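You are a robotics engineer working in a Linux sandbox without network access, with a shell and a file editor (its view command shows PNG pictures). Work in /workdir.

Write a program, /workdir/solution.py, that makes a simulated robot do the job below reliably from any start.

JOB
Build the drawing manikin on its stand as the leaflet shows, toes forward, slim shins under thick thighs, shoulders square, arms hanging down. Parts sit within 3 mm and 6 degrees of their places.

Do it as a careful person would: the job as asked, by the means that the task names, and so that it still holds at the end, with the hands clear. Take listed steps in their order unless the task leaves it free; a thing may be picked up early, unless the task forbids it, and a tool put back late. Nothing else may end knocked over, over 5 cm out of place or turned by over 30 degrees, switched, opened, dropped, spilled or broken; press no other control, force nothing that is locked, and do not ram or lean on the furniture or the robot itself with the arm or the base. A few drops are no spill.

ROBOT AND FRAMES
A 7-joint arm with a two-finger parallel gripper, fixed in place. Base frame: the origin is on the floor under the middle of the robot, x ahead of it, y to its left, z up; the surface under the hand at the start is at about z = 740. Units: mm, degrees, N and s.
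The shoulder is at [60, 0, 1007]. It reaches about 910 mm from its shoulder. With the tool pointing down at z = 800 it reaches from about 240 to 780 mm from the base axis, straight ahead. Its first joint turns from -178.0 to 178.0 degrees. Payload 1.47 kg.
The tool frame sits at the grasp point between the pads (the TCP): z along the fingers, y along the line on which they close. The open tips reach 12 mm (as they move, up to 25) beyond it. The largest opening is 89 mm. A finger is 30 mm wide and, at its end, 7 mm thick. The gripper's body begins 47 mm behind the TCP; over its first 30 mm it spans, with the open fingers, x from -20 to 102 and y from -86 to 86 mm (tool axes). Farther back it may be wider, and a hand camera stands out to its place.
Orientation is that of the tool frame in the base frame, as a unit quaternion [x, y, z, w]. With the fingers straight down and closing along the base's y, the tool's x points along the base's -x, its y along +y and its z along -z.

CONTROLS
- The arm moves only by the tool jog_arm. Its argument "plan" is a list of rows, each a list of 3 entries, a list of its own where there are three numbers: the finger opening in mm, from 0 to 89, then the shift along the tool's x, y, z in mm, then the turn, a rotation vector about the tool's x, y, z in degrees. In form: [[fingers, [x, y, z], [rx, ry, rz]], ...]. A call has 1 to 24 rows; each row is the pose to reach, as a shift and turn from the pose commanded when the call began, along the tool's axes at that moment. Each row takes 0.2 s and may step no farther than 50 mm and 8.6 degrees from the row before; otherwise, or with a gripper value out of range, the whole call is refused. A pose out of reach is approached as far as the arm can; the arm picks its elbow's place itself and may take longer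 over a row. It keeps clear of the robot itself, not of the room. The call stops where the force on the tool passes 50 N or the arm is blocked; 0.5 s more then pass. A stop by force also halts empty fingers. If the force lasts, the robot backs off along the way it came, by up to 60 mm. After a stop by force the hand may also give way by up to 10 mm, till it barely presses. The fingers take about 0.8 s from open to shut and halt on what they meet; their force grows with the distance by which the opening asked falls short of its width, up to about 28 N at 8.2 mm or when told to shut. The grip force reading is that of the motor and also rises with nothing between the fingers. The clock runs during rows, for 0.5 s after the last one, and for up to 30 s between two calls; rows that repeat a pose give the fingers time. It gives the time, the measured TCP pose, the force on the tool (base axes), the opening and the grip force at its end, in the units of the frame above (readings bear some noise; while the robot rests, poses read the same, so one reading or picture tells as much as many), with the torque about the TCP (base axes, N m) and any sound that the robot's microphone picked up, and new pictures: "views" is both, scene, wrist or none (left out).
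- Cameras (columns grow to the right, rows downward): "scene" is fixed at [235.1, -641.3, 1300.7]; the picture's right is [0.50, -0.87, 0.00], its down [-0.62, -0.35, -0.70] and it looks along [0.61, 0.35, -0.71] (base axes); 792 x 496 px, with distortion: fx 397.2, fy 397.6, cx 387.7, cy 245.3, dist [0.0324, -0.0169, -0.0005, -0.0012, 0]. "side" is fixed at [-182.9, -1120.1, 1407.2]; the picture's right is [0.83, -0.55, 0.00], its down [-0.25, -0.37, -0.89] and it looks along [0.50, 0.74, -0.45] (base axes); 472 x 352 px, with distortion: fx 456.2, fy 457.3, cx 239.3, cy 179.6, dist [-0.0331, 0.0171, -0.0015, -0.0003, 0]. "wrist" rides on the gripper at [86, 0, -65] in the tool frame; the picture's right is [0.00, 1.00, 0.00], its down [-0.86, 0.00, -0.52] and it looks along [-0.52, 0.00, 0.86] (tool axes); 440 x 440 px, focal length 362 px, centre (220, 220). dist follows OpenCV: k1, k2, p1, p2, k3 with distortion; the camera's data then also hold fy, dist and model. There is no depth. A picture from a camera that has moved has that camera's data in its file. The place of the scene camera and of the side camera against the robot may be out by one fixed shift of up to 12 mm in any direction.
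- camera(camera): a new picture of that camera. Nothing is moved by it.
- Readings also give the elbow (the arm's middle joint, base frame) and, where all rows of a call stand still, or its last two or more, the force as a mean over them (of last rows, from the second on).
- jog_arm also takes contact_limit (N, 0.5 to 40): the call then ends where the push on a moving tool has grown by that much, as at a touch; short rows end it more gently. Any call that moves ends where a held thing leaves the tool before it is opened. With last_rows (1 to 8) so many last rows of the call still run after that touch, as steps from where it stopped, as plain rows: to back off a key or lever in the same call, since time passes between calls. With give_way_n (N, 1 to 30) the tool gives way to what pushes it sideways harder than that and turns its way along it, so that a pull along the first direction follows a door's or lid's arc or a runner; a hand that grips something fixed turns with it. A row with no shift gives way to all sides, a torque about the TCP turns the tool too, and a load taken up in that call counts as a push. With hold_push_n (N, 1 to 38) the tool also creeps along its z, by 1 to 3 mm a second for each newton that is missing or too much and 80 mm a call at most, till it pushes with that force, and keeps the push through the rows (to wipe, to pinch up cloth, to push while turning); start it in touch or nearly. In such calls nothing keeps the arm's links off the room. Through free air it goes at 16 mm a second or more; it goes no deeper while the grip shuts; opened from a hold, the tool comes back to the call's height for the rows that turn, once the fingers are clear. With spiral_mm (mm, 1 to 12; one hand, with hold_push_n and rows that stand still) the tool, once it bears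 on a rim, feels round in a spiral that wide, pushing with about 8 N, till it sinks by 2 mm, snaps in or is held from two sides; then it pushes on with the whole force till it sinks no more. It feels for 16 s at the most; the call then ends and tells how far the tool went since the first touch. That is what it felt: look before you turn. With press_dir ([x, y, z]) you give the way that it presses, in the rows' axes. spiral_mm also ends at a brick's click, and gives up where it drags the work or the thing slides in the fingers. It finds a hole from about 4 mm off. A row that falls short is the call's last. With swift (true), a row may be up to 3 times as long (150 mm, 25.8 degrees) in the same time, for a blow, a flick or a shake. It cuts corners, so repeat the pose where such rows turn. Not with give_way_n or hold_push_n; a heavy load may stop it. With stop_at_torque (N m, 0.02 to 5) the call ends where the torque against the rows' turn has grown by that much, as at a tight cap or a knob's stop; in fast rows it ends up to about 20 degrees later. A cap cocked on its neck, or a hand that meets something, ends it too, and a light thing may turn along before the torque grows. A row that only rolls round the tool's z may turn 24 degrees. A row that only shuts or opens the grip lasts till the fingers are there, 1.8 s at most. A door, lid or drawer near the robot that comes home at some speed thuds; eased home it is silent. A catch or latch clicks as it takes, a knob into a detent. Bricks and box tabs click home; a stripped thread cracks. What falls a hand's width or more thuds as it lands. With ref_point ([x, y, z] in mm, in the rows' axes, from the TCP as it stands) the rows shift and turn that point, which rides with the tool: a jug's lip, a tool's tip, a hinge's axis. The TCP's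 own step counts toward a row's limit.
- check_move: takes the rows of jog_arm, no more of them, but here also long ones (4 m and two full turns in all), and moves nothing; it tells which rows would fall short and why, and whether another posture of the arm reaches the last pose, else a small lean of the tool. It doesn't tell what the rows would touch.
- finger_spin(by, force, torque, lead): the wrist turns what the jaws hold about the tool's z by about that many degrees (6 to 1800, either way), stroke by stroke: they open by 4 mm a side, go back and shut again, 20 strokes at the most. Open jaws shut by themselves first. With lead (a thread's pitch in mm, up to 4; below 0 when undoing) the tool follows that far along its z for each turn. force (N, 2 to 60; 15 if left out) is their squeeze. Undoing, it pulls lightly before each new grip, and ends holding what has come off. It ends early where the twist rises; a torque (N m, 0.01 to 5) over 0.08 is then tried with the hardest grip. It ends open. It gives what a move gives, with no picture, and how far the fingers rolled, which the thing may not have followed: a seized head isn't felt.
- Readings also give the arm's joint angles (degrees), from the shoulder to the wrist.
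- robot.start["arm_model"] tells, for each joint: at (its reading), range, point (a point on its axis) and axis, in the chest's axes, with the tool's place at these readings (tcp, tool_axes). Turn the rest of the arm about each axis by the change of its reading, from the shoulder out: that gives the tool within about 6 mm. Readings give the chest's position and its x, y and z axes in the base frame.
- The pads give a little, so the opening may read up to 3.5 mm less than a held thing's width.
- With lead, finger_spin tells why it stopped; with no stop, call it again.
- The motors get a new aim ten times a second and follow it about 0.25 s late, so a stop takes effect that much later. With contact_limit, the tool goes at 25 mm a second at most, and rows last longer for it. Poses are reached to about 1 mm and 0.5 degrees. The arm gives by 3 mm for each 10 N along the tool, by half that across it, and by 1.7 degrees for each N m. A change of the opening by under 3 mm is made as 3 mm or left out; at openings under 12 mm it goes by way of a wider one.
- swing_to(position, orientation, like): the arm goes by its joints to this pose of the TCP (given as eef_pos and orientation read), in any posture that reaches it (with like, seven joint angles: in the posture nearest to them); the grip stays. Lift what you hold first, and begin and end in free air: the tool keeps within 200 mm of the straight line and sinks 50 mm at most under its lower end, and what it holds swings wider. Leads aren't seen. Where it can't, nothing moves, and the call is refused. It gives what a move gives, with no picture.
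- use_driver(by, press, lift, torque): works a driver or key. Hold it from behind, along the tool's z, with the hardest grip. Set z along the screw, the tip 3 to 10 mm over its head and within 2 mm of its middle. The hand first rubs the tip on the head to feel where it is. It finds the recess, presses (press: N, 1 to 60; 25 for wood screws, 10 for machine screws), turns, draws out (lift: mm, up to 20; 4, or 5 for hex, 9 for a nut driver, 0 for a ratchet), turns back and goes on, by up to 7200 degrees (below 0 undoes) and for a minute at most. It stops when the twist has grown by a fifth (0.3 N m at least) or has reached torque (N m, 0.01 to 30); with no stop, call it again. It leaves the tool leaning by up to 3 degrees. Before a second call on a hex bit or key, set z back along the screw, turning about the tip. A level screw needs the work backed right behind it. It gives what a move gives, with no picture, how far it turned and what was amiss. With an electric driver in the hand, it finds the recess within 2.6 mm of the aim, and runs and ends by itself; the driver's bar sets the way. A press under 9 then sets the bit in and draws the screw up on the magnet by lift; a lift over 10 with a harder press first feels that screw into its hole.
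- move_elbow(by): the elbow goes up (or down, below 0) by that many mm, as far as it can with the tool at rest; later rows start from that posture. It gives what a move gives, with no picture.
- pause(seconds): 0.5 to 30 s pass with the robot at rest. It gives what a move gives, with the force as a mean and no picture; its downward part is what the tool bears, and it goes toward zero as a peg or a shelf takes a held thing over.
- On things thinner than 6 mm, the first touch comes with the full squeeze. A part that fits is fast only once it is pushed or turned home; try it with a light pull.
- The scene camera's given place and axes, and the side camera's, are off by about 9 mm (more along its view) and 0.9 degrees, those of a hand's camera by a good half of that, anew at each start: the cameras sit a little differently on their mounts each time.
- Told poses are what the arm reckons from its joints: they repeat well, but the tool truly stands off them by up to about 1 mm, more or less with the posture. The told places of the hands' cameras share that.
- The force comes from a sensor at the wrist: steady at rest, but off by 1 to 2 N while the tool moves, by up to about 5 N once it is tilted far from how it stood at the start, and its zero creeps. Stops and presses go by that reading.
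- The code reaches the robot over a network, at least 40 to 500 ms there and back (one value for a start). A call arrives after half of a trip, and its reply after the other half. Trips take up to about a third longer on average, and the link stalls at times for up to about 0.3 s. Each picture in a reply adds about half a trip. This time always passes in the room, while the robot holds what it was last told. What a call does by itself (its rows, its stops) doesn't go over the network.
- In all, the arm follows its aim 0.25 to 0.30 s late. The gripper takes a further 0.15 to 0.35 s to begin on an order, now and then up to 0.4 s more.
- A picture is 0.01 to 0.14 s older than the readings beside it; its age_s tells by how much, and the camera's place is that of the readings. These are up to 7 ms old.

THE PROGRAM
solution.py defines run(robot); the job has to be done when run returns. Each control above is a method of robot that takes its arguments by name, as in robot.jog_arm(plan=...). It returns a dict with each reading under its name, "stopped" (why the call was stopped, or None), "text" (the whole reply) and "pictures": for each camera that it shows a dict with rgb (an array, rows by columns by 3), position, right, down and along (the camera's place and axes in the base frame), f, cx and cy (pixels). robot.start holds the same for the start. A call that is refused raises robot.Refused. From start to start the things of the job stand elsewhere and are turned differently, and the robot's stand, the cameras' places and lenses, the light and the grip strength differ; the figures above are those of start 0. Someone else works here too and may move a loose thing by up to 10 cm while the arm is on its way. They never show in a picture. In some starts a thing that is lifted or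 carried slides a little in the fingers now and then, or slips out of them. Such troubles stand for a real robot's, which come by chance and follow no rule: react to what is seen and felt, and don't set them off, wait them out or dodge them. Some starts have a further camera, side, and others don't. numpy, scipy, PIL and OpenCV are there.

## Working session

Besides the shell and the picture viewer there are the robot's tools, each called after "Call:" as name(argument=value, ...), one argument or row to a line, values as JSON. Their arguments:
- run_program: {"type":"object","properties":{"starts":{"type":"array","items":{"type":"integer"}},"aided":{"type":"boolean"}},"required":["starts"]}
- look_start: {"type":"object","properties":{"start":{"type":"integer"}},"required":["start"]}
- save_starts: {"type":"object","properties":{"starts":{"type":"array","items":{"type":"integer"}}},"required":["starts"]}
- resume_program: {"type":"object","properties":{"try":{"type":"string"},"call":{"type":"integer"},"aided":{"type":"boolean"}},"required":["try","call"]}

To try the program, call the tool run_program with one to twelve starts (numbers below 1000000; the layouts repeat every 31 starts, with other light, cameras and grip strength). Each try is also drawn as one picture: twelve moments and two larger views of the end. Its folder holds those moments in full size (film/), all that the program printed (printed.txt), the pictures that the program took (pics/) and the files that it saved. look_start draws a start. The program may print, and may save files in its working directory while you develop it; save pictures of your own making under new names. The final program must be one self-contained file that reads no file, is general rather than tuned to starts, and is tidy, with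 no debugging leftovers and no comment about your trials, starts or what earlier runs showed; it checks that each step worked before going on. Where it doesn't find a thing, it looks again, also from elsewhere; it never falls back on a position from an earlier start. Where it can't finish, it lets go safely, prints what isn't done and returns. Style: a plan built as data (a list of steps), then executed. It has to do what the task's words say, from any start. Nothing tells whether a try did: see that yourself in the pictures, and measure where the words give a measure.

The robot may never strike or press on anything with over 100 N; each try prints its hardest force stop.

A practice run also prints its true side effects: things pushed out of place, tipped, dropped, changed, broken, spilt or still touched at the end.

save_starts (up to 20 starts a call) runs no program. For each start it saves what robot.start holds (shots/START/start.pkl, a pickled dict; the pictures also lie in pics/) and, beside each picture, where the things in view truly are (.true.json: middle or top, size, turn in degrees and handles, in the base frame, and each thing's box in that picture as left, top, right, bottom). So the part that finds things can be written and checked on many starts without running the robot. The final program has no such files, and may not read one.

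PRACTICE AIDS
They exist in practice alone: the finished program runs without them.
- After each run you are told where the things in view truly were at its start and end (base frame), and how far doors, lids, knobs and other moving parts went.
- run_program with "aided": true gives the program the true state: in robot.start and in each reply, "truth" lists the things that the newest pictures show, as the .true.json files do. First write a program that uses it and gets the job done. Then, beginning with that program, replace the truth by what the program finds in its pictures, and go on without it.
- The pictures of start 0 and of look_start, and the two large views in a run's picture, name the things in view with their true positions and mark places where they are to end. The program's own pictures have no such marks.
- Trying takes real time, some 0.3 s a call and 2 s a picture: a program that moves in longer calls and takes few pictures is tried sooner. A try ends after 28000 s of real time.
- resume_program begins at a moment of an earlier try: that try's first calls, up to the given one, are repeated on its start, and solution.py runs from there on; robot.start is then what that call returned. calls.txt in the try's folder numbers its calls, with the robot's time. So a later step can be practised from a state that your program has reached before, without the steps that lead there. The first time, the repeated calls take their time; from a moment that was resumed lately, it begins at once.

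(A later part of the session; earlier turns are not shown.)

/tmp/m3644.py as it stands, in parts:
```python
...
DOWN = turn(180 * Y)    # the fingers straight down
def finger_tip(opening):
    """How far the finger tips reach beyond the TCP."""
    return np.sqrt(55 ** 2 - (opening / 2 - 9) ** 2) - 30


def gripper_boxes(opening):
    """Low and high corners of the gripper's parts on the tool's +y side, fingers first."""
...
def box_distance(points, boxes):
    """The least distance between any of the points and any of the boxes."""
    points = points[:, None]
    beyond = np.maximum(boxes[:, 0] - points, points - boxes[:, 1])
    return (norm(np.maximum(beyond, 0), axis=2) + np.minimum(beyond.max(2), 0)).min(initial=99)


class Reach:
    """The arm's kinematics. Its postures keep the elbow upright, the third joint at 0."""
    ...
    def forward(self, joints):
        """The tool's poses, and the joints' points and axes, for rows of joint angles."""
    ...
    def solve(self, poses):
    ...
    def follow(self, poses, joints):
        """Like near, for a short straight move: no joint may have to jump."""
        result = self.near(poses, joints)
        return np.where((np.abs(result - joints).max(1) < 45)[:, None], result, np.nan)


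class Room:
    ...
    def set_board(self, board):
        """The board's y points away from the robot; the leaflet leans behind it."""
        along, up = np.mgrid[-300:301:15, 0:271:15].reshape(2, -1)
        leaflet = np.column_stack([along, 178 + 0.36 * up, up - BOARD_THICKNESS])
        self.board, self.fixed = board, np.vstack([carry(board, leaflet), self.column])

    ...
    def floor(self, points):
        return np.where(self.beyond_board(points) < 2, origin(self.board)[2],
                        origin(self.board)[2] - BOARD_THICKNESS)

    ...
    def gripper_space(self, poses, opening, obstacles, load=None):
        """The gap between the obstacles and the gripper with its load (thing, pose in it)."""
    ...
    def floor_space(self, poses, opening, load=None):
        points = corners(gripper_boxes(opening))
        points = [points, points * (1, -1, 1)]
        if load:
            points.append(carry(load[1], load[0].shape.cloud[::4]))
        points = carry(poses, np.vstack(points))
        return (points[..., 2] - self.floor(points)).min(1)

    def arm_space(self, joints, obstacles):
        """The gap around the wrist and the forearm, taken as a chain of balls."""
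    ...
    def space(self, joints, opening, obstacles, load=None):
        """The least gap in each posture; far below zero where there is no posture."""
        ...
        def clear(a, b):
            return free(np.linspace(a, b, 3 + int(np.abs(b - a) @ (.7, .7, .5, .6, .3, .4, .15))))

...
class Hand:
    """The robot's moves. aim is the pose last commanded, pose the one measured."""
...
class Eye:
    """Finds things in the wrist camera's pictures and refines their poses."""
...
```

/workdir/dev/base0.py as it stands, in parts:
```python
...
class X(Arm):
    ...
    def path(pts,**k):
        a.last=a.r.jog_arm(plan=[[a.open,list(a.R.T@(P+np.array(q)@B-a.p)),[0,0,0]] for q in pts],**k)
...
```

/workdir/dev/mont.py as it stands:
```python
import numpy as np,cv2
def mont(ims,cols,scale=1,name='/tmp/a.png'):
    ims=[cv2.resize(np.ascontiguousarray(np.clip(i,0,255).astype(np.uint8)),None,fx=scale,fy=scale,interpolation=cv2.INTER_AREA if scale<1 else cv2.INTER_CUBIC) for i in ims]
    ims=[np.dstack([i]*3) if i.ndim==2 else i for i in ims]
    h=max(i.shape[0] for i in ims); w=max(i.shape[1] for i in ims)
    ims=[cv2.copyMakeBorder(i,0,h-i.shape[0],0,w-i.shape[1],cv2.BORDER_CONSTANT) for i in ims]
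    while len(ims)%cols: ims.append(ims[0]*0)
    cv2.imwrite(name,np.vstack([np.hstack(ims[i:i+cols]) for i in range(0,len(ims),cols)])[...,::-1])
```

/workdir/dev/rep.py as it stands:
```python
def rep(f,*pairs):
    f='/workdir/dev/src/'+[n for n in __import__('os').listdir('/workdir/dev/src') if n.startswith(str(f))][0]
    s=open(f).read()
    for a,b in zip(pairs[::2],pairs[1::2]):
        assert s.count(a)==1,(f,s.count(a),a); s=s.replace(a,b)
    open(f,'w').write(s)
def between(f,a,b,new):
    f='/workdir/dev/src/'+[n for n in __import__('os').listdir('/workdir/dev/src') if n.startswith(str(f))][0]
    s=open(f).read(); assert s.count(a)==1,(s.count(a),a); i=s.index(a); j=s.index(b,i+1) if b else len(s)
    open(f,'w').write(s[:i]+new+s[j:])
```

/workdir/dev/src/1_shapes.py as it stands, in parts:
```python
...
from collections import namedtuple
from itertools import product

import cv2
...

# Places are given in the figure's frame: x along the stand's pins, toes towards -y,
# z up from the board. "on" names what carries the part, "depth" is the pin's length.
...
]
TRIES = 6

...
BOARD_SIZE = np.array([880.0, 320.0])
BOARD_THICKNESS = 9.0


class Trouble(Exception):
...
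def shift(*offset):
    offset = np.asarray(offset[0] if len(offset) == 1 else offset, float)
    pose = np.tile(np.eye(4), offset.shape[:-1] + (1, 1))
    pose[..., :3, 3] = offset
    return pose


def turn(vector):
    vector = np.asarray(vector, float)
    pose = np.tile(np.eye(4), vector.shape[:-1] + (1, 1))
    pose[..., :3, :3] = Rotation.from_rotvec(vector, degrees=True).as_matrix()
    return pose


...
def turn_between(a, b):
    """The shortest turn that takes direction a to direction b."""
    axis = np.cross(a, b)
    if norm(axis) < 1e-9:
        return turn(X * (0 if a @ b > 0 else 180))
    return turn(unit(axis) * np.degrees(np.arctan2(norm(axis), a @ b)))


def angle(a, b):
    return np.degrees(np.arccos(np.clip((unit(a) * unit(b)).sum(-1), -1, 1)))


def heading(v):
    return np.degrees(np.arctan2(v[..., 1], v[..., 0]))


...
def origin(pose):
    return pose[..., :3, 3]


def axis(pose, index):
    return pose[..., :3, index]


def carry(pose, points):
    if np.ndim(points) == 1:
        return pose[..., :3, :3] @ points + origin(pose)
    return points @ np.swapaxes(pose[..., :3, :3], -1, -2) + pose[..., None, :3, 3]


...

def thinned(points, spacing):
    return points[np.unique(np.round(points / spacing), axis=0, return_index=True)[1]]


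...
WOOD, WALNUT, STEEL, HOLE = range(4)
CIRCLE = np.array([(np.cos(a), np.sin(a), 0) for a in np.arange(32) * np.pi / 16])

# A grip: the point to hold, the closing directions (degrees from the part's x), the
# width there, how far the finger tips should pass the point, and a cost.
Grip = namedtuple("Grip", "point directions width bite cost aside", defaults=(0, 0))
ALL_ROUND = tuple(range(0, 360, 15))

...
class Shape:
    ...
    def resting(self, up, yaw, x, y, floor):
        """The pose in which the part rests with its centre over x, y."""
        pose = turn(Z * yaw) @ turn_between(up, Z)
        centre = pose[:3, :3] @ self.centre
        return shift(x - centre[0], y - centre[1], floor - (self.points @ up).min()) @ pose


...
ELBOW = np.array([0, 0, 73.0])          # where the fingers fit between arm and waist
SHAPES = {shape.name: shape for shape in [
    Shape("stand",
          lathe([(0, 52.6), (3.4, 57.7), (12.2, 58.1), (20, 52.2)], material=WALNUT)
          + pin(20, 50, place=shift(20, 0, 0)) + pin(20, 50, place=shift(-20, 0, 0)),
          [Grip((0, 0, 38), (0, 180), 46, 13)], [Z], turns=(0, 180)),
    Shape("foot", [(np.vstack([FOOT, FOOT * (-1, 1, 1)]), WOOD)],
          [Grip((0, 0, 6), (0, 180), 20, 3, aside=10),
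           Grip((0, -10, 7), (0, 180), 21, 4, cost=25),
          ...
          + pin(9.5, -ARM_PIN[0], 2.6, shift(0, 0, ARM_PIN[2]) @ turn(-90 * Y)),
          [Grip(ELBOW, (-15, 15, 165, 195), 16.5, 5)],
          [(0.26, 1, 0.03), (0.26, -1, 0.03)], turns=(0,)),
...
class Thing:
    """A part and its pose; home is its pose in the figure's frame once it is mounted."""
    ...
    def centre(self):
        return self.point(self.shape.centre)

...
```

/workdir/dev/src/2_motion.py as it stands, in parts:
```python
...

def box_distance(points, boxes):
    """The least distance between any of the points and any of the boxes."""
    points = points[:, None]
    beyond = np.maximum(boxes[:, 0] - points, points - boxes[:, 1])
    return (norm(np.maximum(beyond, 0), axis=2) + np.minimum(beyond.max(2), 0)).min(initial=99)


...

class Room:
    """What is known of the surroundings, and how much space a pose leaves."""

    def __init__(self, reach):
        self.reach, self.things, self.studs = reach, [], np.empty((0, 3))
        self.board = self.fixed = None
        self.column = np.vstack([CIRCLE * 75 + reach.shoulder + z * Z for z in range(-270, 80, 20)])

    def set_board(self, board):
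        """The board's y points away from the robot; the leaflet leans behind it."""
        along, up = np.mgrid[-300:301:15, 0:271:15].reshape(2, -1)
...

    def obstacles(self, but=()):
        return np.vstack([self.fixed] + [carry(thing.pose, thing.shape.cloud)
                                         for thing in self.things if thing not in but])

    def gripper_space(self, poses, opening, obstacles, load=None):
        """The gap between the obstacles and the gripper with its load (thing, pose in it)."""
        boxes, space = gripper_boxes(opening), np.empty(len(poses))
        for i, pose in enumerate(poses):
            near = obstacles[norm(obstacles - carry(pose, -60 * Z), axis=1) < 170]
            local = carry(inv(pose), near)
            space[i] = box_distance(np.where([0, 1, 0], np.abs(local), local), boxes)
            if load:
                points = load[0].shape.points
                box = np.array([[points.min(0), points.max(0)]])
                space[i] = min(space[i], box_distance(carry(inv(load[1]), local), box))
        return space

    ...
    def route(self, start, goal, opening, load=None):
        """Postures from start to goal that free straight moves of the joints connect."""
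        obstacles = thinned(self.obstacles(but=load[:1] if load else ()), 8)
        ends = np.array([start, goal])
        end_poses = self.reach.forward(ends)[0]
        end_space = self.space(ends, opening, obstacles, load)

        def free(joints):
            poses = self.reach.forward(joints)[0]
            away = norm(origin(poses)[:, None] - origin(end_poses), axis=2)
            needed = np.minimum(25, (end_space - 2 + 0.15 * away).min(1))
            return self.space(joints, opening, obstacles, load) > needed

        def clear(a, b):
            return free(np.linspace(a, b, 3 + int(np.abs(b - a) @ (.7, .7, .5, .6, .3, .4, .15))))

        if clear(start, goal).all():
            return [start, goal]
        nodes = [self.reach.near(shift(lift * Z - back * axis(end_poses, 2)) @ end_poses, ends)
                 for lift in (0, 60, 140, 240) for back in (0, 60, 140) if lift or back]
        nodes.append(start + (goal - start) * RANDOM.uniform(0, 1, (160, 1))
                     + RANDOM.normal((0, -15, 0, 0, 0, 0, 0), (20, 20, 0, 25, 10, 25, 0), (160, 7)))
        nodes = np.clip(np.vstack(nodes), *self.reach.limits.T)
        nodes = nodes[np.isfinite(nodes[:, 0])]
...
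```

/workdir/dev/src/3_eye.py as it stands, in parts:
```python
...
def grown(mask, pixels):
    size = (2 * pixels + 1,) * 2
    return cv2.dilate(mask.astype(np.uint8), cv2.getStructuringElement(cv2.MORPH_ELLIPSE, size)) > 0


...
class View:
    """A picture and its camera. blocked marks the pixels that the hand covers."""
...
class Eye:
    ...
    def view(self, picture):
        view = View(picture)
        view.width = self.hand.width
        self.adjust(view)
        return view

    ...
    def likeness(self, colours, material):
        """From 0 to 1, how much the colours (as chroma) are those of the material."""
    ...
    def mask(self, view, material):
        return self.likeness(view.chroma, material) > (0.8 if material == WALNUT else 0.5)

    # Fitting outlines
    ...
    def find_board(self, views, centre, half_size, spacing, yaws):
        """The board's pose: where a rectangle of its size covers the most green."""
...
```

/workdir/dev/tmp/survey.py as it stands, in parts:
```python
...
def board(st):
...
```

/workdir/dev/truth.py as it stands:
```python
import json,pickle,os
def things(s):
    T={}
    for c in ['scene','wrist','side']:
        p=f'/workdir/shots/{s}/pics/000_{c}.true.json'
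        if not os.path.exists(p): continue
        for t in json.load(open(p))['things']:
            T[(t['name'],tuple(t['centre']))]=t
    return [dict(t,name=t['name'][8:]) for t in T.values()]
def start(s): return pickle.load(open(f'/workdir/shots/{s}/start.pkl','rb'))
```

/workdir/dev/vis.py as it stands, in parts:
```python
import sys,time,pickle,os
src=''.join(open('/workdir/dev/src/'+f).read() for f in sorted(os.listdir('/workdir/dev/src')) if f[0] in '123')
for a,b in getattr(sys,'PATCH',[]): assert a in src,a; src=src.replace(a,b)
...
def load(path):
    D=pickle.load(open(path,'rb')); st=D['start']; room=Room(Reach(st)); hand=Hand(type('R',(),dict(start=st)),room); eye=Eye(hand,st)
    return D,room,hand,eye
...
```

```bash
cd /workdir/runs; diff <(sed -n '1,400p' 018_start0/solution.py) /dev/null | wc -l; tail -60 018_start0/solution.py; echo ======; tail -70 012_start0/solution.py; echo ====; tail -40 019_start4/solution.py
```

```text
134
    def swing(s,p,R):
        q=s.K.solve(p,R); s.last=s.r.swing_to(position=list(p),orientation=list(Rot.from_matrix(R).as_quat()),like=list(q))
    def over(s,p,R,z=960):
        s.move([*s.p[:2],next(h for h in np.arange(max(z,s.p[2]),700,-20) if s.K.solve(np.r_[s.p[:2],h],s.R) is not None)]); s.swing(next(np.r_[p[:2],h] for h in np.arange(max(z,p[2]),700,-20) if s.K.solve(np.r_[p[:2],h+10],R) is not None),R); s.move(p,R,step=30)
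    def exact(s,p,R,n=2):
        for i in range(n): s.move(p,R)
    def jog(s,d,w=None,n=1,**k):
        if w is not None: s.open=w
        d=s.R.T@np.array(d,float); s.last=s.r.jog_arm(plan=[[s.open,list(d*(i+1)/n),[0,0,0]] for i in range(n)],**k)
    def wait(s,t=.5): s.last=s.r.pause(seconds=t)
    def truth(s,*names):
        o=s.snap('t','scene'); T=[t for t in o['truth'] if t['name'][8:] in names]
        print('   truth',[(t['name'][8:],t['centre'],t['yaw'],t['tilt']) for t in T]); return T
    def settle(s,p,R,tol=.35,n=4):
        for i in range(n):
            d=s.R.T@(np.array(p,float)-s.p); w=Rot.from_matrix(s.R.T@R).as_rotvec(degrees=True)
            if np.hypot(*(p-s.p)[:2])<tol and abs((p-s.p)[2])<.8: break
            if np.linalg.norm(w)<.4: w=w*0
            s.last=s.r.jog_arm(plan=[[s.open,list(d*f),list(w*f)] for f in (.6,.9,1,1)])
def stack(a,name,src,Rp,gz,gx,w,dst,Rd,depth,z):
    # src: hole mouth on the board; dst: pin tip
    g=src+[0,0,gz+tip(w)]+Rp@[gx,0,0]
    a.open=w+14; a.over(g+[0,0,60],Rp,z); a.snap(name+' pre'); a.move(g+[0,0,3],Rp,step=20); a.settle(g,Rp); pass
    rel=Rp.T@(a.p-src)
    a.jog([0,0,0],0); a.show('grip'); a.jog([0,0,40],n=2); a.snap(name+' held')
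    P=dst+Rd@rel
    a.over(P+[0,0,8],Rd,z); a.snap(name+' over')
    for o in [(0,0)]+[(1.7*np.cos(t),1.7*np.sin(t)) for t in np.arange(6)*np.pi/3]:
        a.settle(P+[*o,2.5],Rd,.5,2); b=a.p-P; a.jog([0,0,-8],n=6,contact_limit=4); a.show(f'touch {b} -> {a.p-P}')
        if (a.p-P)[2]<-3.5: break
    else: raise RuntimeError
    a.jog([0,0,-depth-2-(a.p-P)[2]],n=12,contact_limit=4); a.show(f'seat {a.p-P}'); a.snap(name+' seated'); a.truth(name,'stand')
    a.jog([0,0,0],w+8); a.jog([0,0,70],n=4); a.snap(name+' after'); a.truth(name,'stand')
def armtest(robot):
    a=X(robot); a.open=0
    a.wait(.5)
    P=np.array([439.77,-223.43,980.96]); Rd=a.R; e=rz(94)@[-1,0,0]; Z=np.array([0,0,1.]); f=np.cross(e,Z)
    B=np.array([e,f,Z])
    def tr(tag):
        o=a.snap(tag); T={t['name'][8:]:t for t in o['truth']}; c=T['chest']; d=(B@(a.p-P))[0]; dep=14.3-d-(c['centre'][1]+174.4)
        print(tag,B@(a.p-P),'chest',c['centre'],c['yaw'],c['tilt'],'depth %.0f'%dep,'Fz',a.last['ft_force'][2],'STOP' if a.last['stopped'] else ''); return dep>2.5
    def path(pts,**k):
        a.last=a.r.jog_arm(plan=[[a.open,list(a.R.T@(P+np.array(q)@B-a.p)),[0,0,0]] for q in pts],**k)
    def go(q): p=P+np.array(q)@B; a.move(p,Rd,step=2); a.settle(p,Rd)
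    return a,tr,path,go,(lambda:B@(a.p-P))
def run(robot):
    a,tr,path,go,at=armtest(robot)
    try:
        df=-1
        go((19,df,4))
        path([(d,df,4) for d in np.linspace(18,5,8)]); tr(f'b{df}')
        path([(5,df,z) for z in np.linspace(4,-2,20)],contact_limit=1.5); tr(f'c{df}')
        for d1 in (0,-3,-6):
            q=at(); path([(d,df,0) for d in np.linspace(q[0],d1,6)]); tr(f'in{d1}'); a.truth('arm','chest','hips')
            path([(d1,df,z) for z in np.linspace(0,-2,8)],contact_limit=1); tr(f'sw{d1}'); a.truth('arm','chest','hips')
        q=at(); path([(d,df,-.5) for d in np.linspace(q[0],-1,6)]); tr(f'back'); a.truth('arm','chest','hips')
        a.jog([0,0,0],21); a.show('open'); a.snap('open'); a.truth('arm','chest','hips')
        a.move(a.p-a.R[:,2]*12,step=2); a.snap('out'); a.truth('arm','chest','hips')
        a.move(a.p-a.R[:,2]*60,step=20); a.snap('out2'); a.truth('arm','chest','hips')
    finally: a.save()
======
        return R@s.tcp+t,R@s.T,np.stack(P,1),np.stack(A,1)
    def ik(s,p,R,q0,it=40):
        q=np.array(np.atleast_2d(q0),float); free=[0,1,3,4,5,6]
        for _ in range(it):
            a,B,P,A=s.fk(q)
            e=np.hstack([(p-a)/300,Rot.from_matrix(R@B.transpose(0,2,1)).as_rotvec()])
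            J=np.concatenate([np.cross(A,a[:,None]-P)/300,A],2).transpose(0,2,1)[:,:,free]
            d=np.linalg.solve(J.transpose(0,2,1)@J+1e-4*np.eye(6),J.transpose(0,2,1)@e[...,None])[...,0]
            d/=np.maximum(1,np.abs(d).max(1,keepdims=True)/0.4)
            q[:,free]+=np.degrees(d); q[:,6]=(q[:,6]+180)%360-180
            q[:,:6]=np.clip(q[:,:6],s.lim[:6,0]+3,s.lim[:6,1]-3)
        return q,(np.abs(e).max(1)<2e-3)&(np.abs(q[:,6])<170)
    def solve(s,p,R):
        az=np.degrees(np.arctan2(p[1],p[0]-60))
        q,ok=s.ik(np.array(p),R,[[az,0,0,110,0,70,a] for a in (0,120,-120)])
        return q[np.argmax(ok)] if ok.any() else None
np.set_printoptions(precision=2,suppress=True,linewidth=200)
OFF=np.array([-1.3,-0.4,0])
def tip(w): return 12+np.sqrt(55**2-(w/2-9)**2)-42.04
class X(Arm):
    def __init__(s,robot):
        Arm.__init__(s,robot); s.K=Kin(robot.start if 'arm_model' in robot.start else pickle.load(open('/workdir/shots/0/start.pkl','rb')))
    def show(s,t):
        o=s.last; print(t,'t',o['time'],'F',o['ft_force'],'w',o['gripper_width'],(o['stopped'] or '')[:40], [l for l in o['text'].split('\n') if l.split(':')[0] not in('time','eef_pos','orientation','ft_force','ft_torque','gripper_width','finger_force','joint angles','elbow','chest position','chest axes',"joints allow a turn about the tool's z of",'mean force') and not l.startswith('stopped in')] or '')
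    def swing(s,p,R):
        q=s.K.solve(p,R); s.last=s.r.swing_to(position=list(p),orientation=list(Rot.from_matrix(R).as_quat()),like=list(q))
    def over(s,p,R,z=960):
        s.move([*s.p[:2],next(h for h in np.arange(max(z,s.p[2]),700,-20) if s.K.solve(np.r_[s.p[:2],h],s.R) is not None)]); s.swing(next(np.r_[p[:2],h] for h in np.arange(max(z,p[2]),700,-20) if s.K.solve(np.r_[p[:2],h+10],R) is not None),R); s.move(p,R,step=30)
    def exact(s,p,R,n=2):
        for i in range(n): s.move(p,R)
    def jog(s,d,w=None,n=1,**k):
        if w is not None: s.open=w
        d=s.R.T@np.array(d,float); s.last=s.r.jog_arm(plan=[[s.open,list(d*(i+1)/n),[0,0,0]] for i in range(n)],**k)
    def wait(s,t=.5): s.last=s.r.pause(seconds=t)
    def truth(s,*names):
        o=s.snap('t','scene'); T=[t for t in o['truth'] if t['name'][8:] in names]
        print('   truth',[(t['name'][8:],t['centre'],t['yaw'],t['tilt']) for t in T]); return T
    def settle(s,p,R,tol=.35,n=4):
        for i in range(n):
            d=s.R.T@(np.array(p,float)-s.p); w=Rot.from_matrix(s.R.T@R).as_rotvec(degrees=True)
            if np.hypot(*(p-s.p)[:2])<tol and abs((p-s.p)[2])<.8: break
            if np.linalg.norm(w)<.4: w=w*0
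            s.last=s.r.jog_arm(plan=[[s.open,list(d*f),list(w*f)] for f in (.6,.9,1,1)])
def stack(a,name,src,Rp,gz,gx,w,dst,Rd,depth,z):
    # src: hole mouth on the board; dst: pin tip
    g=src+[0,0,gz+tip(w)]+Rp@[gx,0,0]
    a.open=w+14; a.over(g+[0,0,60],Rp,z); a.snap(name+' pre'); a.move(g+[0,0,3],Rp,step=20); a.settle(g,Rp); pass
    rel=Rp.T@(a.p-src)
    a.jog([0,0,0],0); a.show('grip'); a.jog([0,0,40],n=2); a.snap(name+' held')
    P=dst+Rd@rel
    a.over(P+[0,0,8],Rd,z); a.snap(name+' over')
    for o in [(0,0)]+[(1.7*np.cos(t),1.7*np.sin(t)) for t in np.arange(6)*np.pi/3]:
        a.settle(P+[*o,2.5],Rd,.5,2); b=a.p-P; a.jog([0,0,-8],n=6,contact_limit=4); a.show(f'touch {b} -> {a.p-P}')
        if (a.p-P)[2]<-3.5: break
    else: raise RuntimeError
    a.jog([0,0,-depth-2-(a.p-P)[2]],n=12,contact_limit=4); a.show(f'seat {a.p-P}'); a.snap(name+' seated'); a.truth(name,'stand')
    a.jog([0,0,0],w+8); a.jog([0,0,70],n=4); a.snap(name+' after'); a.truth(name,'stand')
def run(robot):
    a=X(robot)
    def S(x,z):
        t=[t for t in a.snap('s','scene')['truth'] if 'stand' in t['name']]
        t=t[0] if t else a.st; a.st=t
        return np.r_[t['centre'][:2],749+z]+OFF+rz(t['yaw'])@[x,0,0]
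    B=lambda x,y:np.array([x,y,749.])+OFF
    a.open=50
    try:
        stack(a,'waist ball',B(442,213),down(100),3,0,30,S(0,252),down(94),34,1090)
        stack(a,'chest',B(540,-409),down(141),28,0,40,S(0,252),down(94),14,1130)
        stack(a,'head',B(578,-288),down(100),25,0,32,S(0,314),down(94),14,1160)
    finally: a.save()
====
    else: raise RuntimeError
    a.jog([0,0,-depth-2-(a.p-P)[2]],n=12,contact_limit=4); a.show(f'seat {a.p-P}'); a.snap(name+' seated'); a.truth(name,'stand')
    a.jog([0,0,0],w+8); a.jog([0,0,70],n=4); a.snap(name+' after'); a.truth(name,'stand')
def armtest(robot):
    a=X(robot); a.open=0
    a.wait(.5)
    P=np.array([439.77,-223.43,980.96]); Rd=a.R; e=rz(94)@[-1,0,0]; Z=np.array([0,0,1.]); f=np.cross(e,Z)
    B=np.array([e,f,Z])
    def tr(tag):
        o=a.snap(tag); T={t['name'][8:]:t for t in o['truth']}; c=T['chest']; d=(B@(a.p-P))[0]; dep=14.3-d-(c['centre'][1]+174.4)
        print(tag,B@(a.p-P),'chest',c['centre'],c['yaw'],c['tilt'],'depth %.0f'%dep,'Fz',a.last['ft_force'][2],'STOP' if a.last['stopped'] else ''); return dep>2.5
    def path(pts,**k):
        a.last=a.r.jog_arm(plan=[[a.open,list(a.R.T@(P+np.array(q)@B-a.p)),[0,0,0]] for q in pts],**k)
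    def go(q): p=P+np.array(q)@B; a.move(p,Rd,step=2); a.settle(p,Rd)
    return a,tr,path,go,(lambda:B@(a.p-P))
def run(robot):
    a=X(robot); rng=np.random.default_rng(0)
    P=np.array([600.,100,950]); R=down(170); a.swing(P,R); print('swing',a.p-P)
    cmd=P.copy()
    def path(pts,**k):
        nonlocal cmd
        a.last=a.r.jog_arm(plan=[[89,list(R.T@(q-cmd)),[0,0,0]] for q in pts],**k); cmd=np.array(pts[-1]); return a.p-cmd
    Z=np.array([0,0,1.])
    for mode in ('one','slow','hold','down','slowdown','wiggle','limit'):
        E=[]
        for i in range(10):
            g=P+np.r_[rng.uniform(-3,3,2),0]; s=g+np.r_[rng.uniform(-30,30,2),20]
            if mode in('down','slowdown','limit'): s=g+Z*8
            e0=path([s])
            if mode=='one': e=path([g])
            if mode=='slow': e=path([g+(s-g)*f for f in (.6,.3,.15,.07,.03,.01,0)])
            if mode=='hold': e=path([g]*10)
            if mode=='down': e=path([g+Z*4,g])
            if mode=='slowdown': e=path([g+Z*z for z in np.linspace(7,0,10)])
            if mode=='limit': e=path([g],contact_limit=4)
            if mode=='wiggle': e=path([g+np.array([1,1,0])*f for f in (3,-2.5,2,-1.5,1,-.6,.3,0)])
            E.append(np.r_[e0,e])
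        E=np.array(E); print(mode,'mean',E.mean(0),'std',E.std(0),'y0',E[:,1],'y',E[:,4])
    print('still',[path([cmd]) for i in range(8)])
    print('creep',[path([cmd+[0,.3,0]])[1].round(1) for i in range(14)])
```

```bash
cd /workdir/dev; cat tmp/init.py; cat > tmp/lay2.py <<'E'
import sys; sys.path.insert(0,'/workdir/dev')
from truth import *
import numpy as np,pickle
for s in range(31):
    T=things(s)
    print(s,[(t['name'],int(np.hypot(*t['centre'][:2]))) for t in T if np.hypot(*t['centre'][:2])>750 and t['name']!='leaflet'],[(t['name'],t['centre'],t['yaw'],t['tilt']) for t in T if t['name']=='arm'][:0], len([t for t in T if t['name'] not in('leaflet','work board')]))
L=pickle.load(open('/workdir/runs/020_start21/log.pkl','rb'))['log']
for i,l in enumerate(L):
    c=[t['centre'] for t in l['truth'] if 'chest' in t['name']]
    print(i,l['tag'],l['pose'][:3,3].round(),c)
E
python tmp/lay2.py
```

```text
import sys; sys.path.insert(0,'/workdir/dev')
from vis import *
for s in map(int,sys.argv[1:]):
    D,room,hand,eye=load(f'/workdir/runs/020_start{s}/log.pkl'); L=D['log']; T=truths(L[:10]); t0=time.time()
    b=[t for t in T if t['name']=='work board'][0]; room.set_board(shift(*b['centre'][:2],749)@turn(Z*b['yaw']))
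    V=[eye.view(l['pic']) for l in L]; eye.learn_colours(V[:10]); odd=[]
    for g in T:
        if g['name'] not in SHAPES or (s==21 and g['name']=='chest'): continue
        S=SHAPES[g['name']]; mid=(S.points.min(0)+S.points.max(0))/2
        if S.name=='arm':
            P=turn(Z*g['yaw'])@turn(90*X); P=max([turn_between(P[:3,:3]@r,Z)@P for r in S.rests]+[turn_between((P@turn(0*Z))[:3,:3]@r,Z)@P for r in S.rests],key=lambda Q:axis(Q,1)@axis(P,1))
            P0=turn(Z*g['yaw']); P=np.eye(4); P[:3,0]=axis(P0,0); P[:3,2]=axis(P0,1)*np.sign(axis(P0,1)@axis(room.board,1)); P[:3,1]=np.cross(P[:3,2],P[:3,0]); P=turn_between(P[:3,:3]@S.rests[int(P[2,1]<0)],Z)@P
            P=shift(g['centre']-P[:3,:3]@mid)@P
            if axis(P,2)@axis(room.board,1)<0: print('?')
        elif g['tilt']>30: odd.append(g); continue
        else: P=shift(g['centre'])@turn(Z*g['yaw'])@shift(-mid)
        room.things.append(Thing(S,P))
    G=lambda:[eye.freedom(t) for t in room.things]
    eye.fit(V[:16],G()[:],WIDE,calibrate=True); e1=np.r_[origin(eye.error),turn_vector(eye.error)]
    eye.fit(V,G(),NEAR,calibrate=True)
    stand=[t for t in room.things if t.shape.name=='stand'][0]
    print(s,e1,np.r_[origin(eye.error),turn_vector(eye.error)],[(t.shape.name[:2],round(float(t.match),2)) for t in room.things],round(time.time()-t0))
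    pickle.dump((eye.error,eye.white,eye.vividness,room.board,[(t.shape.name,t.pose) for t in room.things]),open(f'/workdir/dev/tmp/init{s}.pkl','wb'))
    if s in(13,4): mont([draw(eye,V[i],[stand],3,3,700) for i in (10,11,12,13)],2,name=f'/tmp/a{s}.png')
0 [] [] 13
1 [('arm', 814)] [] 13
2 [] [] 13
3 [] [] 13
4 [] [] 13
5 [] [] 13
6 [] [] 13
7 [('head', 758)] [] 13
8 [] [] 13
9 [] [] 13
10 [('shin', 758), ('thigh', 787)] [] 13
11 [] [] 13
12 [] [] 13
13 [('shin', 784), ('chest', 756), ('arm', 781)] [] 13
14 [] [] 13
15 [('shin', 775)] [] 13
16 [('shin', 833)] [] 13
17 [] [] 13
18 [] [] 13
19 [('arm', 775)] [] 13
20 [('shin', 843), ('head', 791)] [] 13
21 [('foot', 798), ('chest', 835), ('arm', 765)] [] 13
22 [] [] 13
23 [('shin', 768)] [] 13
24 [('thigh', 795)] [] 13
25 [] [] 13
26 [] [] 13
27 [] [] 13
28 [] [] 13
29 [] [] 13
30 [] [] 13
0 survey [ 117.  623. 1029.] [[813.0, 193.0, 787.0]]
1 survey [ 277.  567. 1028.] [[813.0, 193.0, 787.0]]
2 survey [ 400.  439. 1027.] [[813.0, 193.0, 787.0]]
3 survey [ 525.  310. 1028.] [[813.0, 193.0, 787.0]]
4 survey [ 650.  180. 1027.] [[813.0, 193.0, 787.0]]
5 survey [754.  75. 991.] [[813.0, 193.0, 787.0]]
6 survey [ 693.  138. 1028.] [[813.0, 193.0, 787.0]]
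7 survey [ 568.  268. 1028.] [[813.0, 193.0, 787.0]]
8 survey [ 443.  398. 1028.] [[813.0, 193.0, 787.0]]
9 survey [ 318.  527. 1028.] [[813.0, 193.0, 787.0]]
10 stand [508. 446. 907.] [[813.0, 193.0, 787.0]]
11 stand [488. 424. 858.] [[813.0, 193.0, 787.0]]
12 stand [522. 385. 858.] [[813.0, 193.0, 787.0]]
13 stand [546. 402. 907.] [[813.0, 193.0, 787.0]]
14 stand [531. 428. 881.] [[813.0, 193.0, 787.0]]
15 arm [235. 592. 849.] [[813.0, 193.0, 787.0]]
16 arm [216. 625. 835.] [[813.0, 193.0, 787.0]]
17 hips [372. 541. 856.] [[813.0, 193.0, 787.0]]
18 hips [361. 578. 842.] [[813.0, 193.0, 787.0]]
19 waist ball [478. 522. 849.] [[813.0, 193.0, 787.0]]
20 waist ball [472. 560. 836.] [[813.0, 193.0, 787.0]]
21 foot [373. 183. 848.] [[813.0, 193.0, 787.0]]
22 foot [380. 220. 834.] [[813.0, 193.0, 787.0]]
23 shin [439. 220. 875.] [[813.0, 193.0, 787.0]]
24 shin [445. 258. 862.] [[813.0, 193.0, 787.0]]
25 thigh [590. 262. 879.] [[813.0, 193.0, 787.0]]
26 thigh [600. 299. 865.] [[813.0, 193.0, 787.0]]
27 thigh [500.  68. 879.] [[813.0, 193.0, 787.0]]
28 thigh [519. 101. 865.] [[813.0, 193.0, 787.0]]
29 foot [733. 249. 848.] [[813.0, 193.0, 787.0]]
30 shin [659. 159. 875.] [[813.0, 193.0, 787.0]]
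31 shin [675. 193. 862.] [[813.0, 193.0, 787.0]]
32 head [590.  58. 870.] [[813.0, 193.0, 787.0]]
33 head [596.  95. 855.] [[813.0, 193.0, 787.0]]
34 chest [776. 211. 880.] [[724.0, 229.0, 787.0]]
35 arm [740.  46. 849.] [[724.0, 229.0, 787.0]]
36 arm [762.  77. 835.] [[724.0, 229.0, 787.0]]
```

```bash
cd /workdir/dev; cat > tmp/e1.py <<'E'
import sys; sys.path.insert(0,'/workdir/dev')
from rep import *
between(1,'# Places are given','TRIES = 6','''# A place is x, y, z and a turn in the figure's frame: x along the stand's pins, toes
# towards -y, z up from the board. "on" names the pins' owners, "depth" is the pins' length.
Step = namedtuple("Step", "name action part place on depth", defaults=(None, None, (), 0))

PLAN = [
    Step("overview", "take_stock"),
    Step("stand", "set_stand"),
    Step("left foot", "stack", "foot", (20, 0, 20, 0), ["stand"], 30),
    Step("right foot", "stack", "foot", (-20, 0, 20, 0), ["stand"], 30),
    Step("left shin", "stack", "shin", (20, 0, 36, 0), ["stand"], 14),
    Step("right shin", "stack", "shin", (-20, 0, 36, 0), ["stand"], 14),
    Step("left thigh", "stack", "thigh", (20, 0, 106, 0), ["left shin"], 14),
    Step("right thigh", "stack", "thigh", (-20, 0, 106, 0), ["right shin"], 14),
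    Step("hips", "stack", "hips", (0, 0, 184, 0), ["left thigh", "right thigh"], 14),
    Step("waist ball", "stack", "waist ball", (0, 0, 218, 0), ["hips"], 34),
    Step("chest", "stack", "chest", (0, 0, 238, 0), ["hips"], 14),
    Step("head", "stack", "head", (0, 0, 300, 0), ["chest"], 14),
    Step("left arm", "hang", "arm", (40.7, 0, 158.3, 0), ["chest"], 17),
    Step("right arm", "hang", "arm", (-40.7, 0, 158.3, 180), ["chest"], 17),
    Step("last look", "inspect"),
]
''')
rep(1,'''BOARD_THICKNESS = 9.0
''','''BOARD_THICKNESS = 9.0
CLEAR = 100.0   # no loose part is taller; the hand travels above this height
''','''# A grip: the point to hold, the closing directions (degrees from the part's x), the
# width there, how far the finger tips should pass the point, and a cost.
Grip = namedtuple("Grip", "point directions width bite cost aside", defaults=(0, 0))
''','''# A grip: the point to hold, the closing directions (degrees from the part's x), the
# width there, how far the finger tips should pass the point, and a cost.
Grip = namedtuple("Grip", "point directions width bite cost", defaults=(0,))
''',"20, 3, aside=10)","20, 3)",
'''def thinned(''','''def placed(step):
    """The pose that the step's part is to have in the figure's frame."""
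    return shift(step.place[:3]) @ turn(Z * step.place[3])


def thinned(''')
rep(2,'''    def obstacles(self, but=()):
        return np.vstack([self.fixed] + [carry(thing.pose, thing.shape.cloud)
                                         for thing in self.things if thing not in but])
''','''    def obstacles(self, but=()):
        clouds = [carry(thing.pose, thing.shape.cloud) for thing in self.things if thing not in but]
        return np.vstack([self.fixed, self.studs] + clouds)
''')
between(2,"        end_space = self.space(ends","        def clear(a, b)",'''        end_space = self.space(ends, opening, obstacles, load)
        lowest = min(CLEAR, *self.floor_space(end_poses, opening, load)) - 15

        def free(joints):
            poses = self.reach.forward(joints)[0]
            away = norm(origin(poses)[:, None] - origin(end_poses), axis=2)
            needed = np.minimum(25, (end_space - 2 + 0.15 * away).min(1))
            return ((self.space(joints, opening, obstacles, load) > needed)
                    & (self.floor_space(poses, opening, load) > lowest))

''')
rep(3,'''        return self.likeness(view.chroma, material) > (0.8 if material == WALNUT else 0.5)
''','''        alike = self.likeness(view.chroma, material) > (0.8 if material == WALNUT else 0.5)
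        return alike & ~grown(self.mask(view, WOOD), 4) if material == STEEL else alike
''')
E
python tmp/e1.py; cat > src/4_grasps.py <<'E'


# ----------------------------------------------------------------------------- grasps

# Where the tool takes or leaves a part: its pose there, and the postures from which it
# gets there along a straight line, empty and laden.
Station = namedtuple("Station", "cost pose empty laden")
Grasp = namedtuple("Grasp", "cost thing grip hold pick place goal")
NO_GRASP = Grasp(np.inf, *[None] * 6)

ROOM_TO_TAKE = 10.0     # how much wider than a part the fingers open


def room_to_leave(shape):
    return 4.5 if shape.name == "arm" else 8.0


class Planner:
    """Chooses how to hold a part so that the arm can both take it and bring it to its goal."""

    def __init__(self, room):
        self.room, self.reach = room, room.reach

    @staticmethod
    @cache
    def holds(shape):
        """The ways to hold a shape: a cost, the grip and the tool's poses in the part's frame."""
        ways = []
        for grip, pitch, aside, bite in product(shape.grips, range(-120, 121, 15), (0, 9, -9),
                                                (1, 0.7, 0.35)):
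            poses = (shift(grip.point) @ turn(np.outer(np.subtract(grip.directions, 90), Z)) @ DOWN
                     @ turn(Y * pitch) @ shift(aside, 0, bite * grip.bite - finger_tip(grip.width)))
            own = carry(inv(poses[0]), shape.cloud)
            if box_distance(folded(own), gripper_boxes(grip.width + ROOM_TO_TAKE)) > 2:
                ways.append((grip.cost + abs(aside) + 25 * (1 - bite) + 6 * (pitch < 0), grip, poses))
        return ways

    def hover(self, poses, opening):
        """Where the empty hand stands before it goes straight to the poses."""
        back = poses @ shift(-55 * Z)
        up = Z - axis(poses, 1) * axis(poses, 1)[:, 2:]
        return shift(up * np.maximum(CLEAR - self.room.floor_space(back, opening), 15)[:, None]) @ back

    def stations(self, poses, grip, opening, obstacles, way):
        """The stations at these poses; the laden hand's line leads along way."""
        room, reach = self.room, self.reach
        gaps = np.minimum(room.gripper_space(poses, opening, obstacles),
                          5 * room.floor_space(poses, grip.width) - 9)
        poses, gaps = poses[gaps > 1], gaps[gaps > 1]
        joints, ends = reach.solve(poses), []
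        for end, width in ((self.hover(poses, opening), opening), (shift(way) @ poses, grip.width)):
            posture = joints
            for share in (0.3, 0.6, 1):
                between = shift(share * (origin(end) - origin(poses))) @ poses
                posture = reach.follow(between, posture)
                gaps = np.minimum(gaps, room.space(posture, width, obstacles))
            ends.append(posture)
        found = np.flatnonzero(gaps > 1)
        if not len(found):
            return []
        gaps = np.minimum(gaps[found], room.arm_space(joints[found], obstacles) - 5)
        costs = 90 / np.maximum(gaps, 1) + reach.strain(joints[found])
        return [Station(cost, poses[i], ends[0][i], ends[1][i])
                for cost, i, gap in zip(costs, found, gaps) if gap > 1]

    def best(self, thing, goals, way, costs=0, square=False):
        """The cheapest grasp that brings the thing to one of the goal poses, entered from way.

        costs are those of the goals; square asks for fingers at right angles to the part's z.
        """
        shape, obstacles, options = thing.shape, self.room.obstacles(but=[thing]), []
        for cost, grip, holds in self.holds(shape):
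            if square:
                cost += 4 * abs(90 - angle(axis(holds[0], 2), -Z)) + 150 * (holds[0, 2, 0] < 0)
            pick_costs = cost + self._slant(thing.pose @ holds)
            pick_costs[self.room.floor_space(thing.pose @ holds, grip.width) < 2] = np.inf
            place_costs = costs + self._slant(holds[:, None, None] [:, 0] if False else goals @ holds[:, None]) * (0 if square else 1)
            options.append(((pick_costs + place_costs.min(1)).min(), grip, holds, pick_costs, place_costs))
        return options
E
echo
```

```text
(no output)
```

```bash
cd /workdir/dev; cat > tmp/e1.py <<'E'
import sys; sys.path.insert(0,'/workdir/dev')
from rep import *
rep(1,'''from itertools import product
''','''from functools import cache
from itertools import product
''','''# width there, how far the finger tips should pass the point, and a cost.
Grip = namedtuple("Grip", "point directions width bite cost", defaults=(0,))
''','''# width there, how far the finger tips should pass the point, a cost, and how far the
# fingers may be pitched about their closing line, away from the part's z.
Grip = namedtuple("Grip", "point directions width bite cost pitches",
                  defaults=(0, range(-105, 106, 15)))
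''','Grip(ELBOW, (-15, 15, 165, 195), 16.5, 5)','Grip(ELBOW, (15, 165), 16.5, 5, pitches=range(60, 121, 15))')
rep(2,'''def box_distance(''','''def folded(points):
    """Points in the tool's frame, mirrored to its +y side."""
    return np.where([0, 1, 0], np.abs(points), points)


def box_distance(''','box_distance(np.where([0, 1, 0], np.abs(local), local), boxes)','box_distance(folded(local), boxes)',
'''

class Room:''','''
    def strain(self, joints):
        """A cost for postures near a joint's limit, a straight elbow or a straight wrist."""
        margins = np.hstack([joints - self.limits[:, 0], self.limits[:, 1] - joints,
                             np.abs(joints[:, 3:4]) - 25, np.abs(joints[:, 5:6]) - 5])
        return np.maximum(15 - margins, 0).sum(1)


class Room:''')
E
python tmp/e1.py; cat > src/4_grasps.py <<'E'


# ----------------------------------------------------------------------------- grasps

# Where the tool takes or leaves a part: its pose there, and the postures from which it
# gets there along a straight line, empty and laden.
Station = namedtuple("Station", "cost pose empty laden")
Grasp = namedtuple("Grasp", "cost thing grip hold pick place goal")
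NO_GRASP = Grasp(np.inf, *[None] * 6)

ROOM_TO_TAKE = 10.0     # how much wider than a part the fingers open


def room_to_leave(shape):
    return 4.5 if shape.name == "arm" else 8.0


@cache
def holds_of(shape):
    """The ways to hold a shape: a cost, the grip, and the tool's poses in the part's frame."""
    ways = []
    for grip in shape.grips:
        frames = shift(grip.point) @ turn(np.outer(np.subtract(grip.directions, 90), Z)) @ DOWN
        for pitch, aside, bite in product(grip.pitches, (0, 9, -9), (1, 0.7, 0.35)):
            poses = frames @ turn(Y * pitch) @ shift(aside, 0, bite * grip.bite - finger_tip(grip.width))
            own = folded(carry(inv(poses[0]), shape.cloud))
            if box_distance(own, gripper_boxes(grip.width + ROOM_TO_TAKE)) > 2:
                ways.append((grip.cost + abs(aside) + 25 * (1 - bite) + 6 * (pitch < 0), grip, poses))
    return ways


class Planner:
    """Chooses how to hold a part so that the arm can both take it and bring it to its goal."""

    def __init__(self, room):
        self.room, self.reach = room, room.reach

    def hover(self, poses, opening):
        """Where the empty hand stands before it goes straight to the poses."""
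        back = poses @ shift(-55 * Z)
        up = Z - axis(poses, 1) * axis(poses, 1)[:, 2:]
        lift = np.maximum(CLEAR - self.room.floor_space(back, opening), 15)
        return shift(up * lift[:, None]) @ back

    def stations(self, poses, width, opening, obstacles, way):
        """The stations at the poses, which the laden hand leaves or enters along way."""
        room, reach = self.room, self.reach
        stations = [Station(np.inf, pose, None, None) for pose in poses]
        gaps = np.minimum(room.gripper_space(poses, opening, obstacles),
                          5 * room.floor_space(poses, width) - 8)
        numbers = np.flatnonzero(gaps > 1)
        joints = reach.solve(poses[numbers])
        numbers, joints = (rows[np.isfinite(joints[:, 0])] for rows in (numbers, joints))
        if not len(numbers):
            return stations
        poses, gaps = poses[numbers], np.minimum(gaps[numbers], room.arm_space(joints, obstacles) - 5)
        costs, ends = reach.strain(joints), []
        for end, fingers in ((self.hover(poses, opening), opening), (shift(way) @ poses, width)):
            posture = joints
            for share in (0.25, 0.55, 1):
                posture = reach.follow(shift(share * (origin(end) - origin(poses))) @ poses, posture)
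                gaps = np.minimum(gaps, room.space(posture, fingers, obstacles))
            ends.append(posture)
        for number, cost, gap, empty, laden in zip(numbers, costs, gaps, *ends):
            if gap > 1:
                stations[number] = Station(cost + 90 / gap, stations[number].pose, empty, laden)
        return stations

    def best(self, thing, goals, way, costs=0, sideways=False):
        """The cheapest grasp that brings the thing to one of the goals, which have these costs.

        The fingers had best point down, and at the goal sideways if that is asked for.
        """
        shape, obstacles, options = thing.shape, self.room.obstacles(but=[thing]), []
        for cost, grip, holds in holds_of(shape):
            picks = cost + angle(axis(thing.pose @ holds, 2), -Z) ** 2 / 100
            picks[self.room.floor_space(thing.pose @ holds, grip.width) < 1.8] = np.inf
            slants = angle(axis(goals @ holds[:, None], 2), -Z)
            places = costs + ((slants - 90) ** 2 / 5 if sideways else slants ** 2 / 100)
            options.append(((picks + places.min(1)).min(), grip, holds, picks, places))
        best = NO_GRASP
        for least, grip, holds, pick_costs, place_costs in sorted(options, key=lambda o: o[0]):
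            if least + 12 >= best.cost:
                break
            picks = self.stations(thing.pose @ holds, grip.width, grip.width + ROOM_TO_TAKE,
                                  obstacles, CLEAR * Z)
            pick_costs = pick_costs + [pick.cost for pick in picks]
            for i in np.argsort(pick_costs)[:1 if shape.round else None]:
                worth = np.flatnonzero(pick_costs[i] + place_costs[i] < best.cost)
                if len(worth):
                    places = self.stations(goals[worth] @ holds[i], grip.width,
                                           grip.width + room_to_leave(shape), obstacles, way)
                    for j, place in zip(worth, places):
                        cost = pick_costs[i] + place_costs[i, j] + place.cost
                        if cost < best.cost:
                            best = Grasp(cost, thing, grip, holds[i], picks[i], place, goals[j])
        return best
E
sed -i "s/if f\[0\] in '123'/if f[0] in '12345'/" vis.py
cat > lay.py <<'E'
from vis import *
import truth as TR
def world(s):
    st=TR.start(s); room=Room(Reach(st)); hand=Hand(type('R',(),dict(start=st)),room); eye=Eye(hand,st); T=TR.things(s)
    room.set_board(eye.find_board([View(p) for n,p in st['pictures'].items() if n!='side'],shift(450,0,749),np.array([900,900]),10,range(0,180,2)))
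    for g in T:
        if g['name'] not in SHAPES: continue
        S=SHAPES[g['name']]; mid=(S.points.min(0)+S.points.max(0))/2
        if S.name=='arm':
            P0=turn(Z*g['yaw']); P=np.eye(4); P[:3,0]=axis(P0,0); P[:3,2]=axis(P0,1)*np.sign(axis(P0,1)@axis(room.board,1)); P[:3,1]=np.cross(P[:3,2],P[:3,0]); P=turn_between(P[:3,:3]@S.rests[int(P[2,1]<0)],Z)@P
            P=shift(g['centre']-P[:3,:3]@mid)@P
        elif g['tilt']>60: P=S.resting(S.rests[1],g['yaw'],*g['centre'][:2],740)
        else: P=shift(g['centre'])@turn(Z*g['yaw'])@shift(-mid)
        t=Thing(S,P); pts=carry(P,S.points); t.pose=shift(0,0,-(pts[:,2]-room.floor(t.centre())).min())@P; room.things.append(t)
    room.studs=np.vstack([carry(room.board,np.array([u,v,11.]))+CIRCLE[::4]*3.5 for u in(-210,210,310) for v in(60,-60)])
    return st,room,hand,eye
E
cat > tmp/t2.py <<'E'
import sys; sys.path.insert(0,'/workdir/dev')
from lay import *
for s in map(int,sys.argv[1:]):
    st,room,hand,eye=world(s); pl=Planner(room); stand=[t for t in room.things if t.shape.name=='stand'][0]; stand.home=np.eye(4)
    if s==0: print(room.reach.limits.T,{n:len(holds_of(S)) for n,S in SHAPES.items()})
    t0=time.time(); rows=[]
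    for rel in range(0,180,15):
        F=shift(origin(stand.pose))@turn(Z*(heading(origin(stand.pose))+rel)); A=SHAPES['arm']; h=[w for w in holds_of(A) if w[0]==0 and abs(w[2][0,2,2])<.01][0][2]; r=''
        obs=np.vstack([room.obstacles()]+[carry(F@placed(p),SHAPES[p.part].cloud) for p in PLAN[2:12]])
        for p in PLAN[12:14]:
            S=pl.stations(F@placed(p)@h,16.5,21,obs,axis(F@placed(p),0)*62); r+=''.join('.' if x.cost==np.inf else str(min(9,int(x.cost/10))) for x in S)
        rows.append(r[0]+r[3]+'|'+r[1]+r[2])
    print('%2d r=%d rel=%3d'%(s,norm(origin(stand.pose)[:2]),(heading(axis(stand.pose,0))-heading(origin(stand.pose)))%180),' '.join(rows),round(time.time()-t0,1))
E
export OMP_NUM_THREADS=1; python tmp/t2.py 0 11 22 18 26 27 19 3 9 29 2 21 1 13
```

```text
[[-168. -109. -168.    4. -168.  -88. -168.]
 [ 168.  111.  168.  174.  168.  171.  168.]] {'stand': 74, 'foot': 405, 'shin': 135, 'thigh': 135, 'hips': 255, 'waist ball': 135, 'chest': 270, 'head': 135, 'arm': 45}
 0 r=490 rel=115 ..|.. ..|.. ..|.. ..|.. ..|.. ..|.. ..|.. ..|.. ..|.. ..|.. ..|.. ..|.. 0.3
11 r=373 rel= 11 ..|.. ..|.. ..|.. ..|.. ..|.. ..|.. ..|.. ..|.. ..|.. ..|.. ..|.. ..|.. 0.3
22 r=377 rel= 56 ..|.. ..|.. ..|.. ..|.. ..|.. ..|.. ..|.. ..|.. ..|.. ..|.. ..|.. ..|.. 0.3
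18 r=401 rel= 12 ..|.. ..|.. ..|.. ..|.. ..|.. ..|.. ..|.. ..|.. ..|.. ..|.. ..|.. ..|.. 0.3
26 r=421 rel= 27 ..|.. ..|.. ..|.. ..|.. ..|.. ..|.. ..|.. ..|.. ..|.. ..|.. ..|.. ..|.. 0.2
27 r=440 rel= 82 ..|.. ..|.. ..|.. ..|.. ..|.. ..|.. ..|.. ..|.. ..|.. ..|.. ..|.. ..|.. 0.2
19 r=483 rel= 31 ..|.. ..|.. ..|.. ..|.. ..|.. ..|.. ..|.. ..|.. ..|.. ..|.. ..|.. ..|.. 0.3
 3 r=526 rel= 59 ..|.. ..|.. ..|.. ..|.. ..|.. ..|.. ..|.. ..|.. ..|.. ..|.. ..|.. ..|.. 0.3
 9 r=538 rel=178 ..|.. ..|.. ..|.. ..|.. ..|.. ..|.. ..|.. ..|.. ..|.. ..|.. ..|.. ..|.. 0.3
29 r=579 rel= 12 ..|.. ..|.. ..|.. ..|.. ..|.. ..|.. ..|.. ..|.. ..|.. ..|.. ..|.. ..|.. 0.3
 2 r=625 rel=144 ..|.. ..|.. ..|.. ..|.. ..|.. ..|.. ..|.. ..|.. ..|.. ..|.. ..|.. ..|.. 0.2
21 r=665 rel= 62 ..|.. ..|.. ..|.. ..|.. ..|.. ..|.. ..|.. ..|.. ..|.. ..|.. ..|.. ..|.. 0.3
 1 r=700 rel=  9 ..|.. ..|.. ..|.. ..|.. ..|.. ..|.. ..|.. ..|.. ..|.. ..|.. ..|.. ..|.. 0.3
13 r=689 rel= 94 ..|.. ..|.. ..|.. ..|.. ..|.. ..|.. ..|.. ..|.. ..|.. ..|.. ..|.. ..|.. 0.3
```

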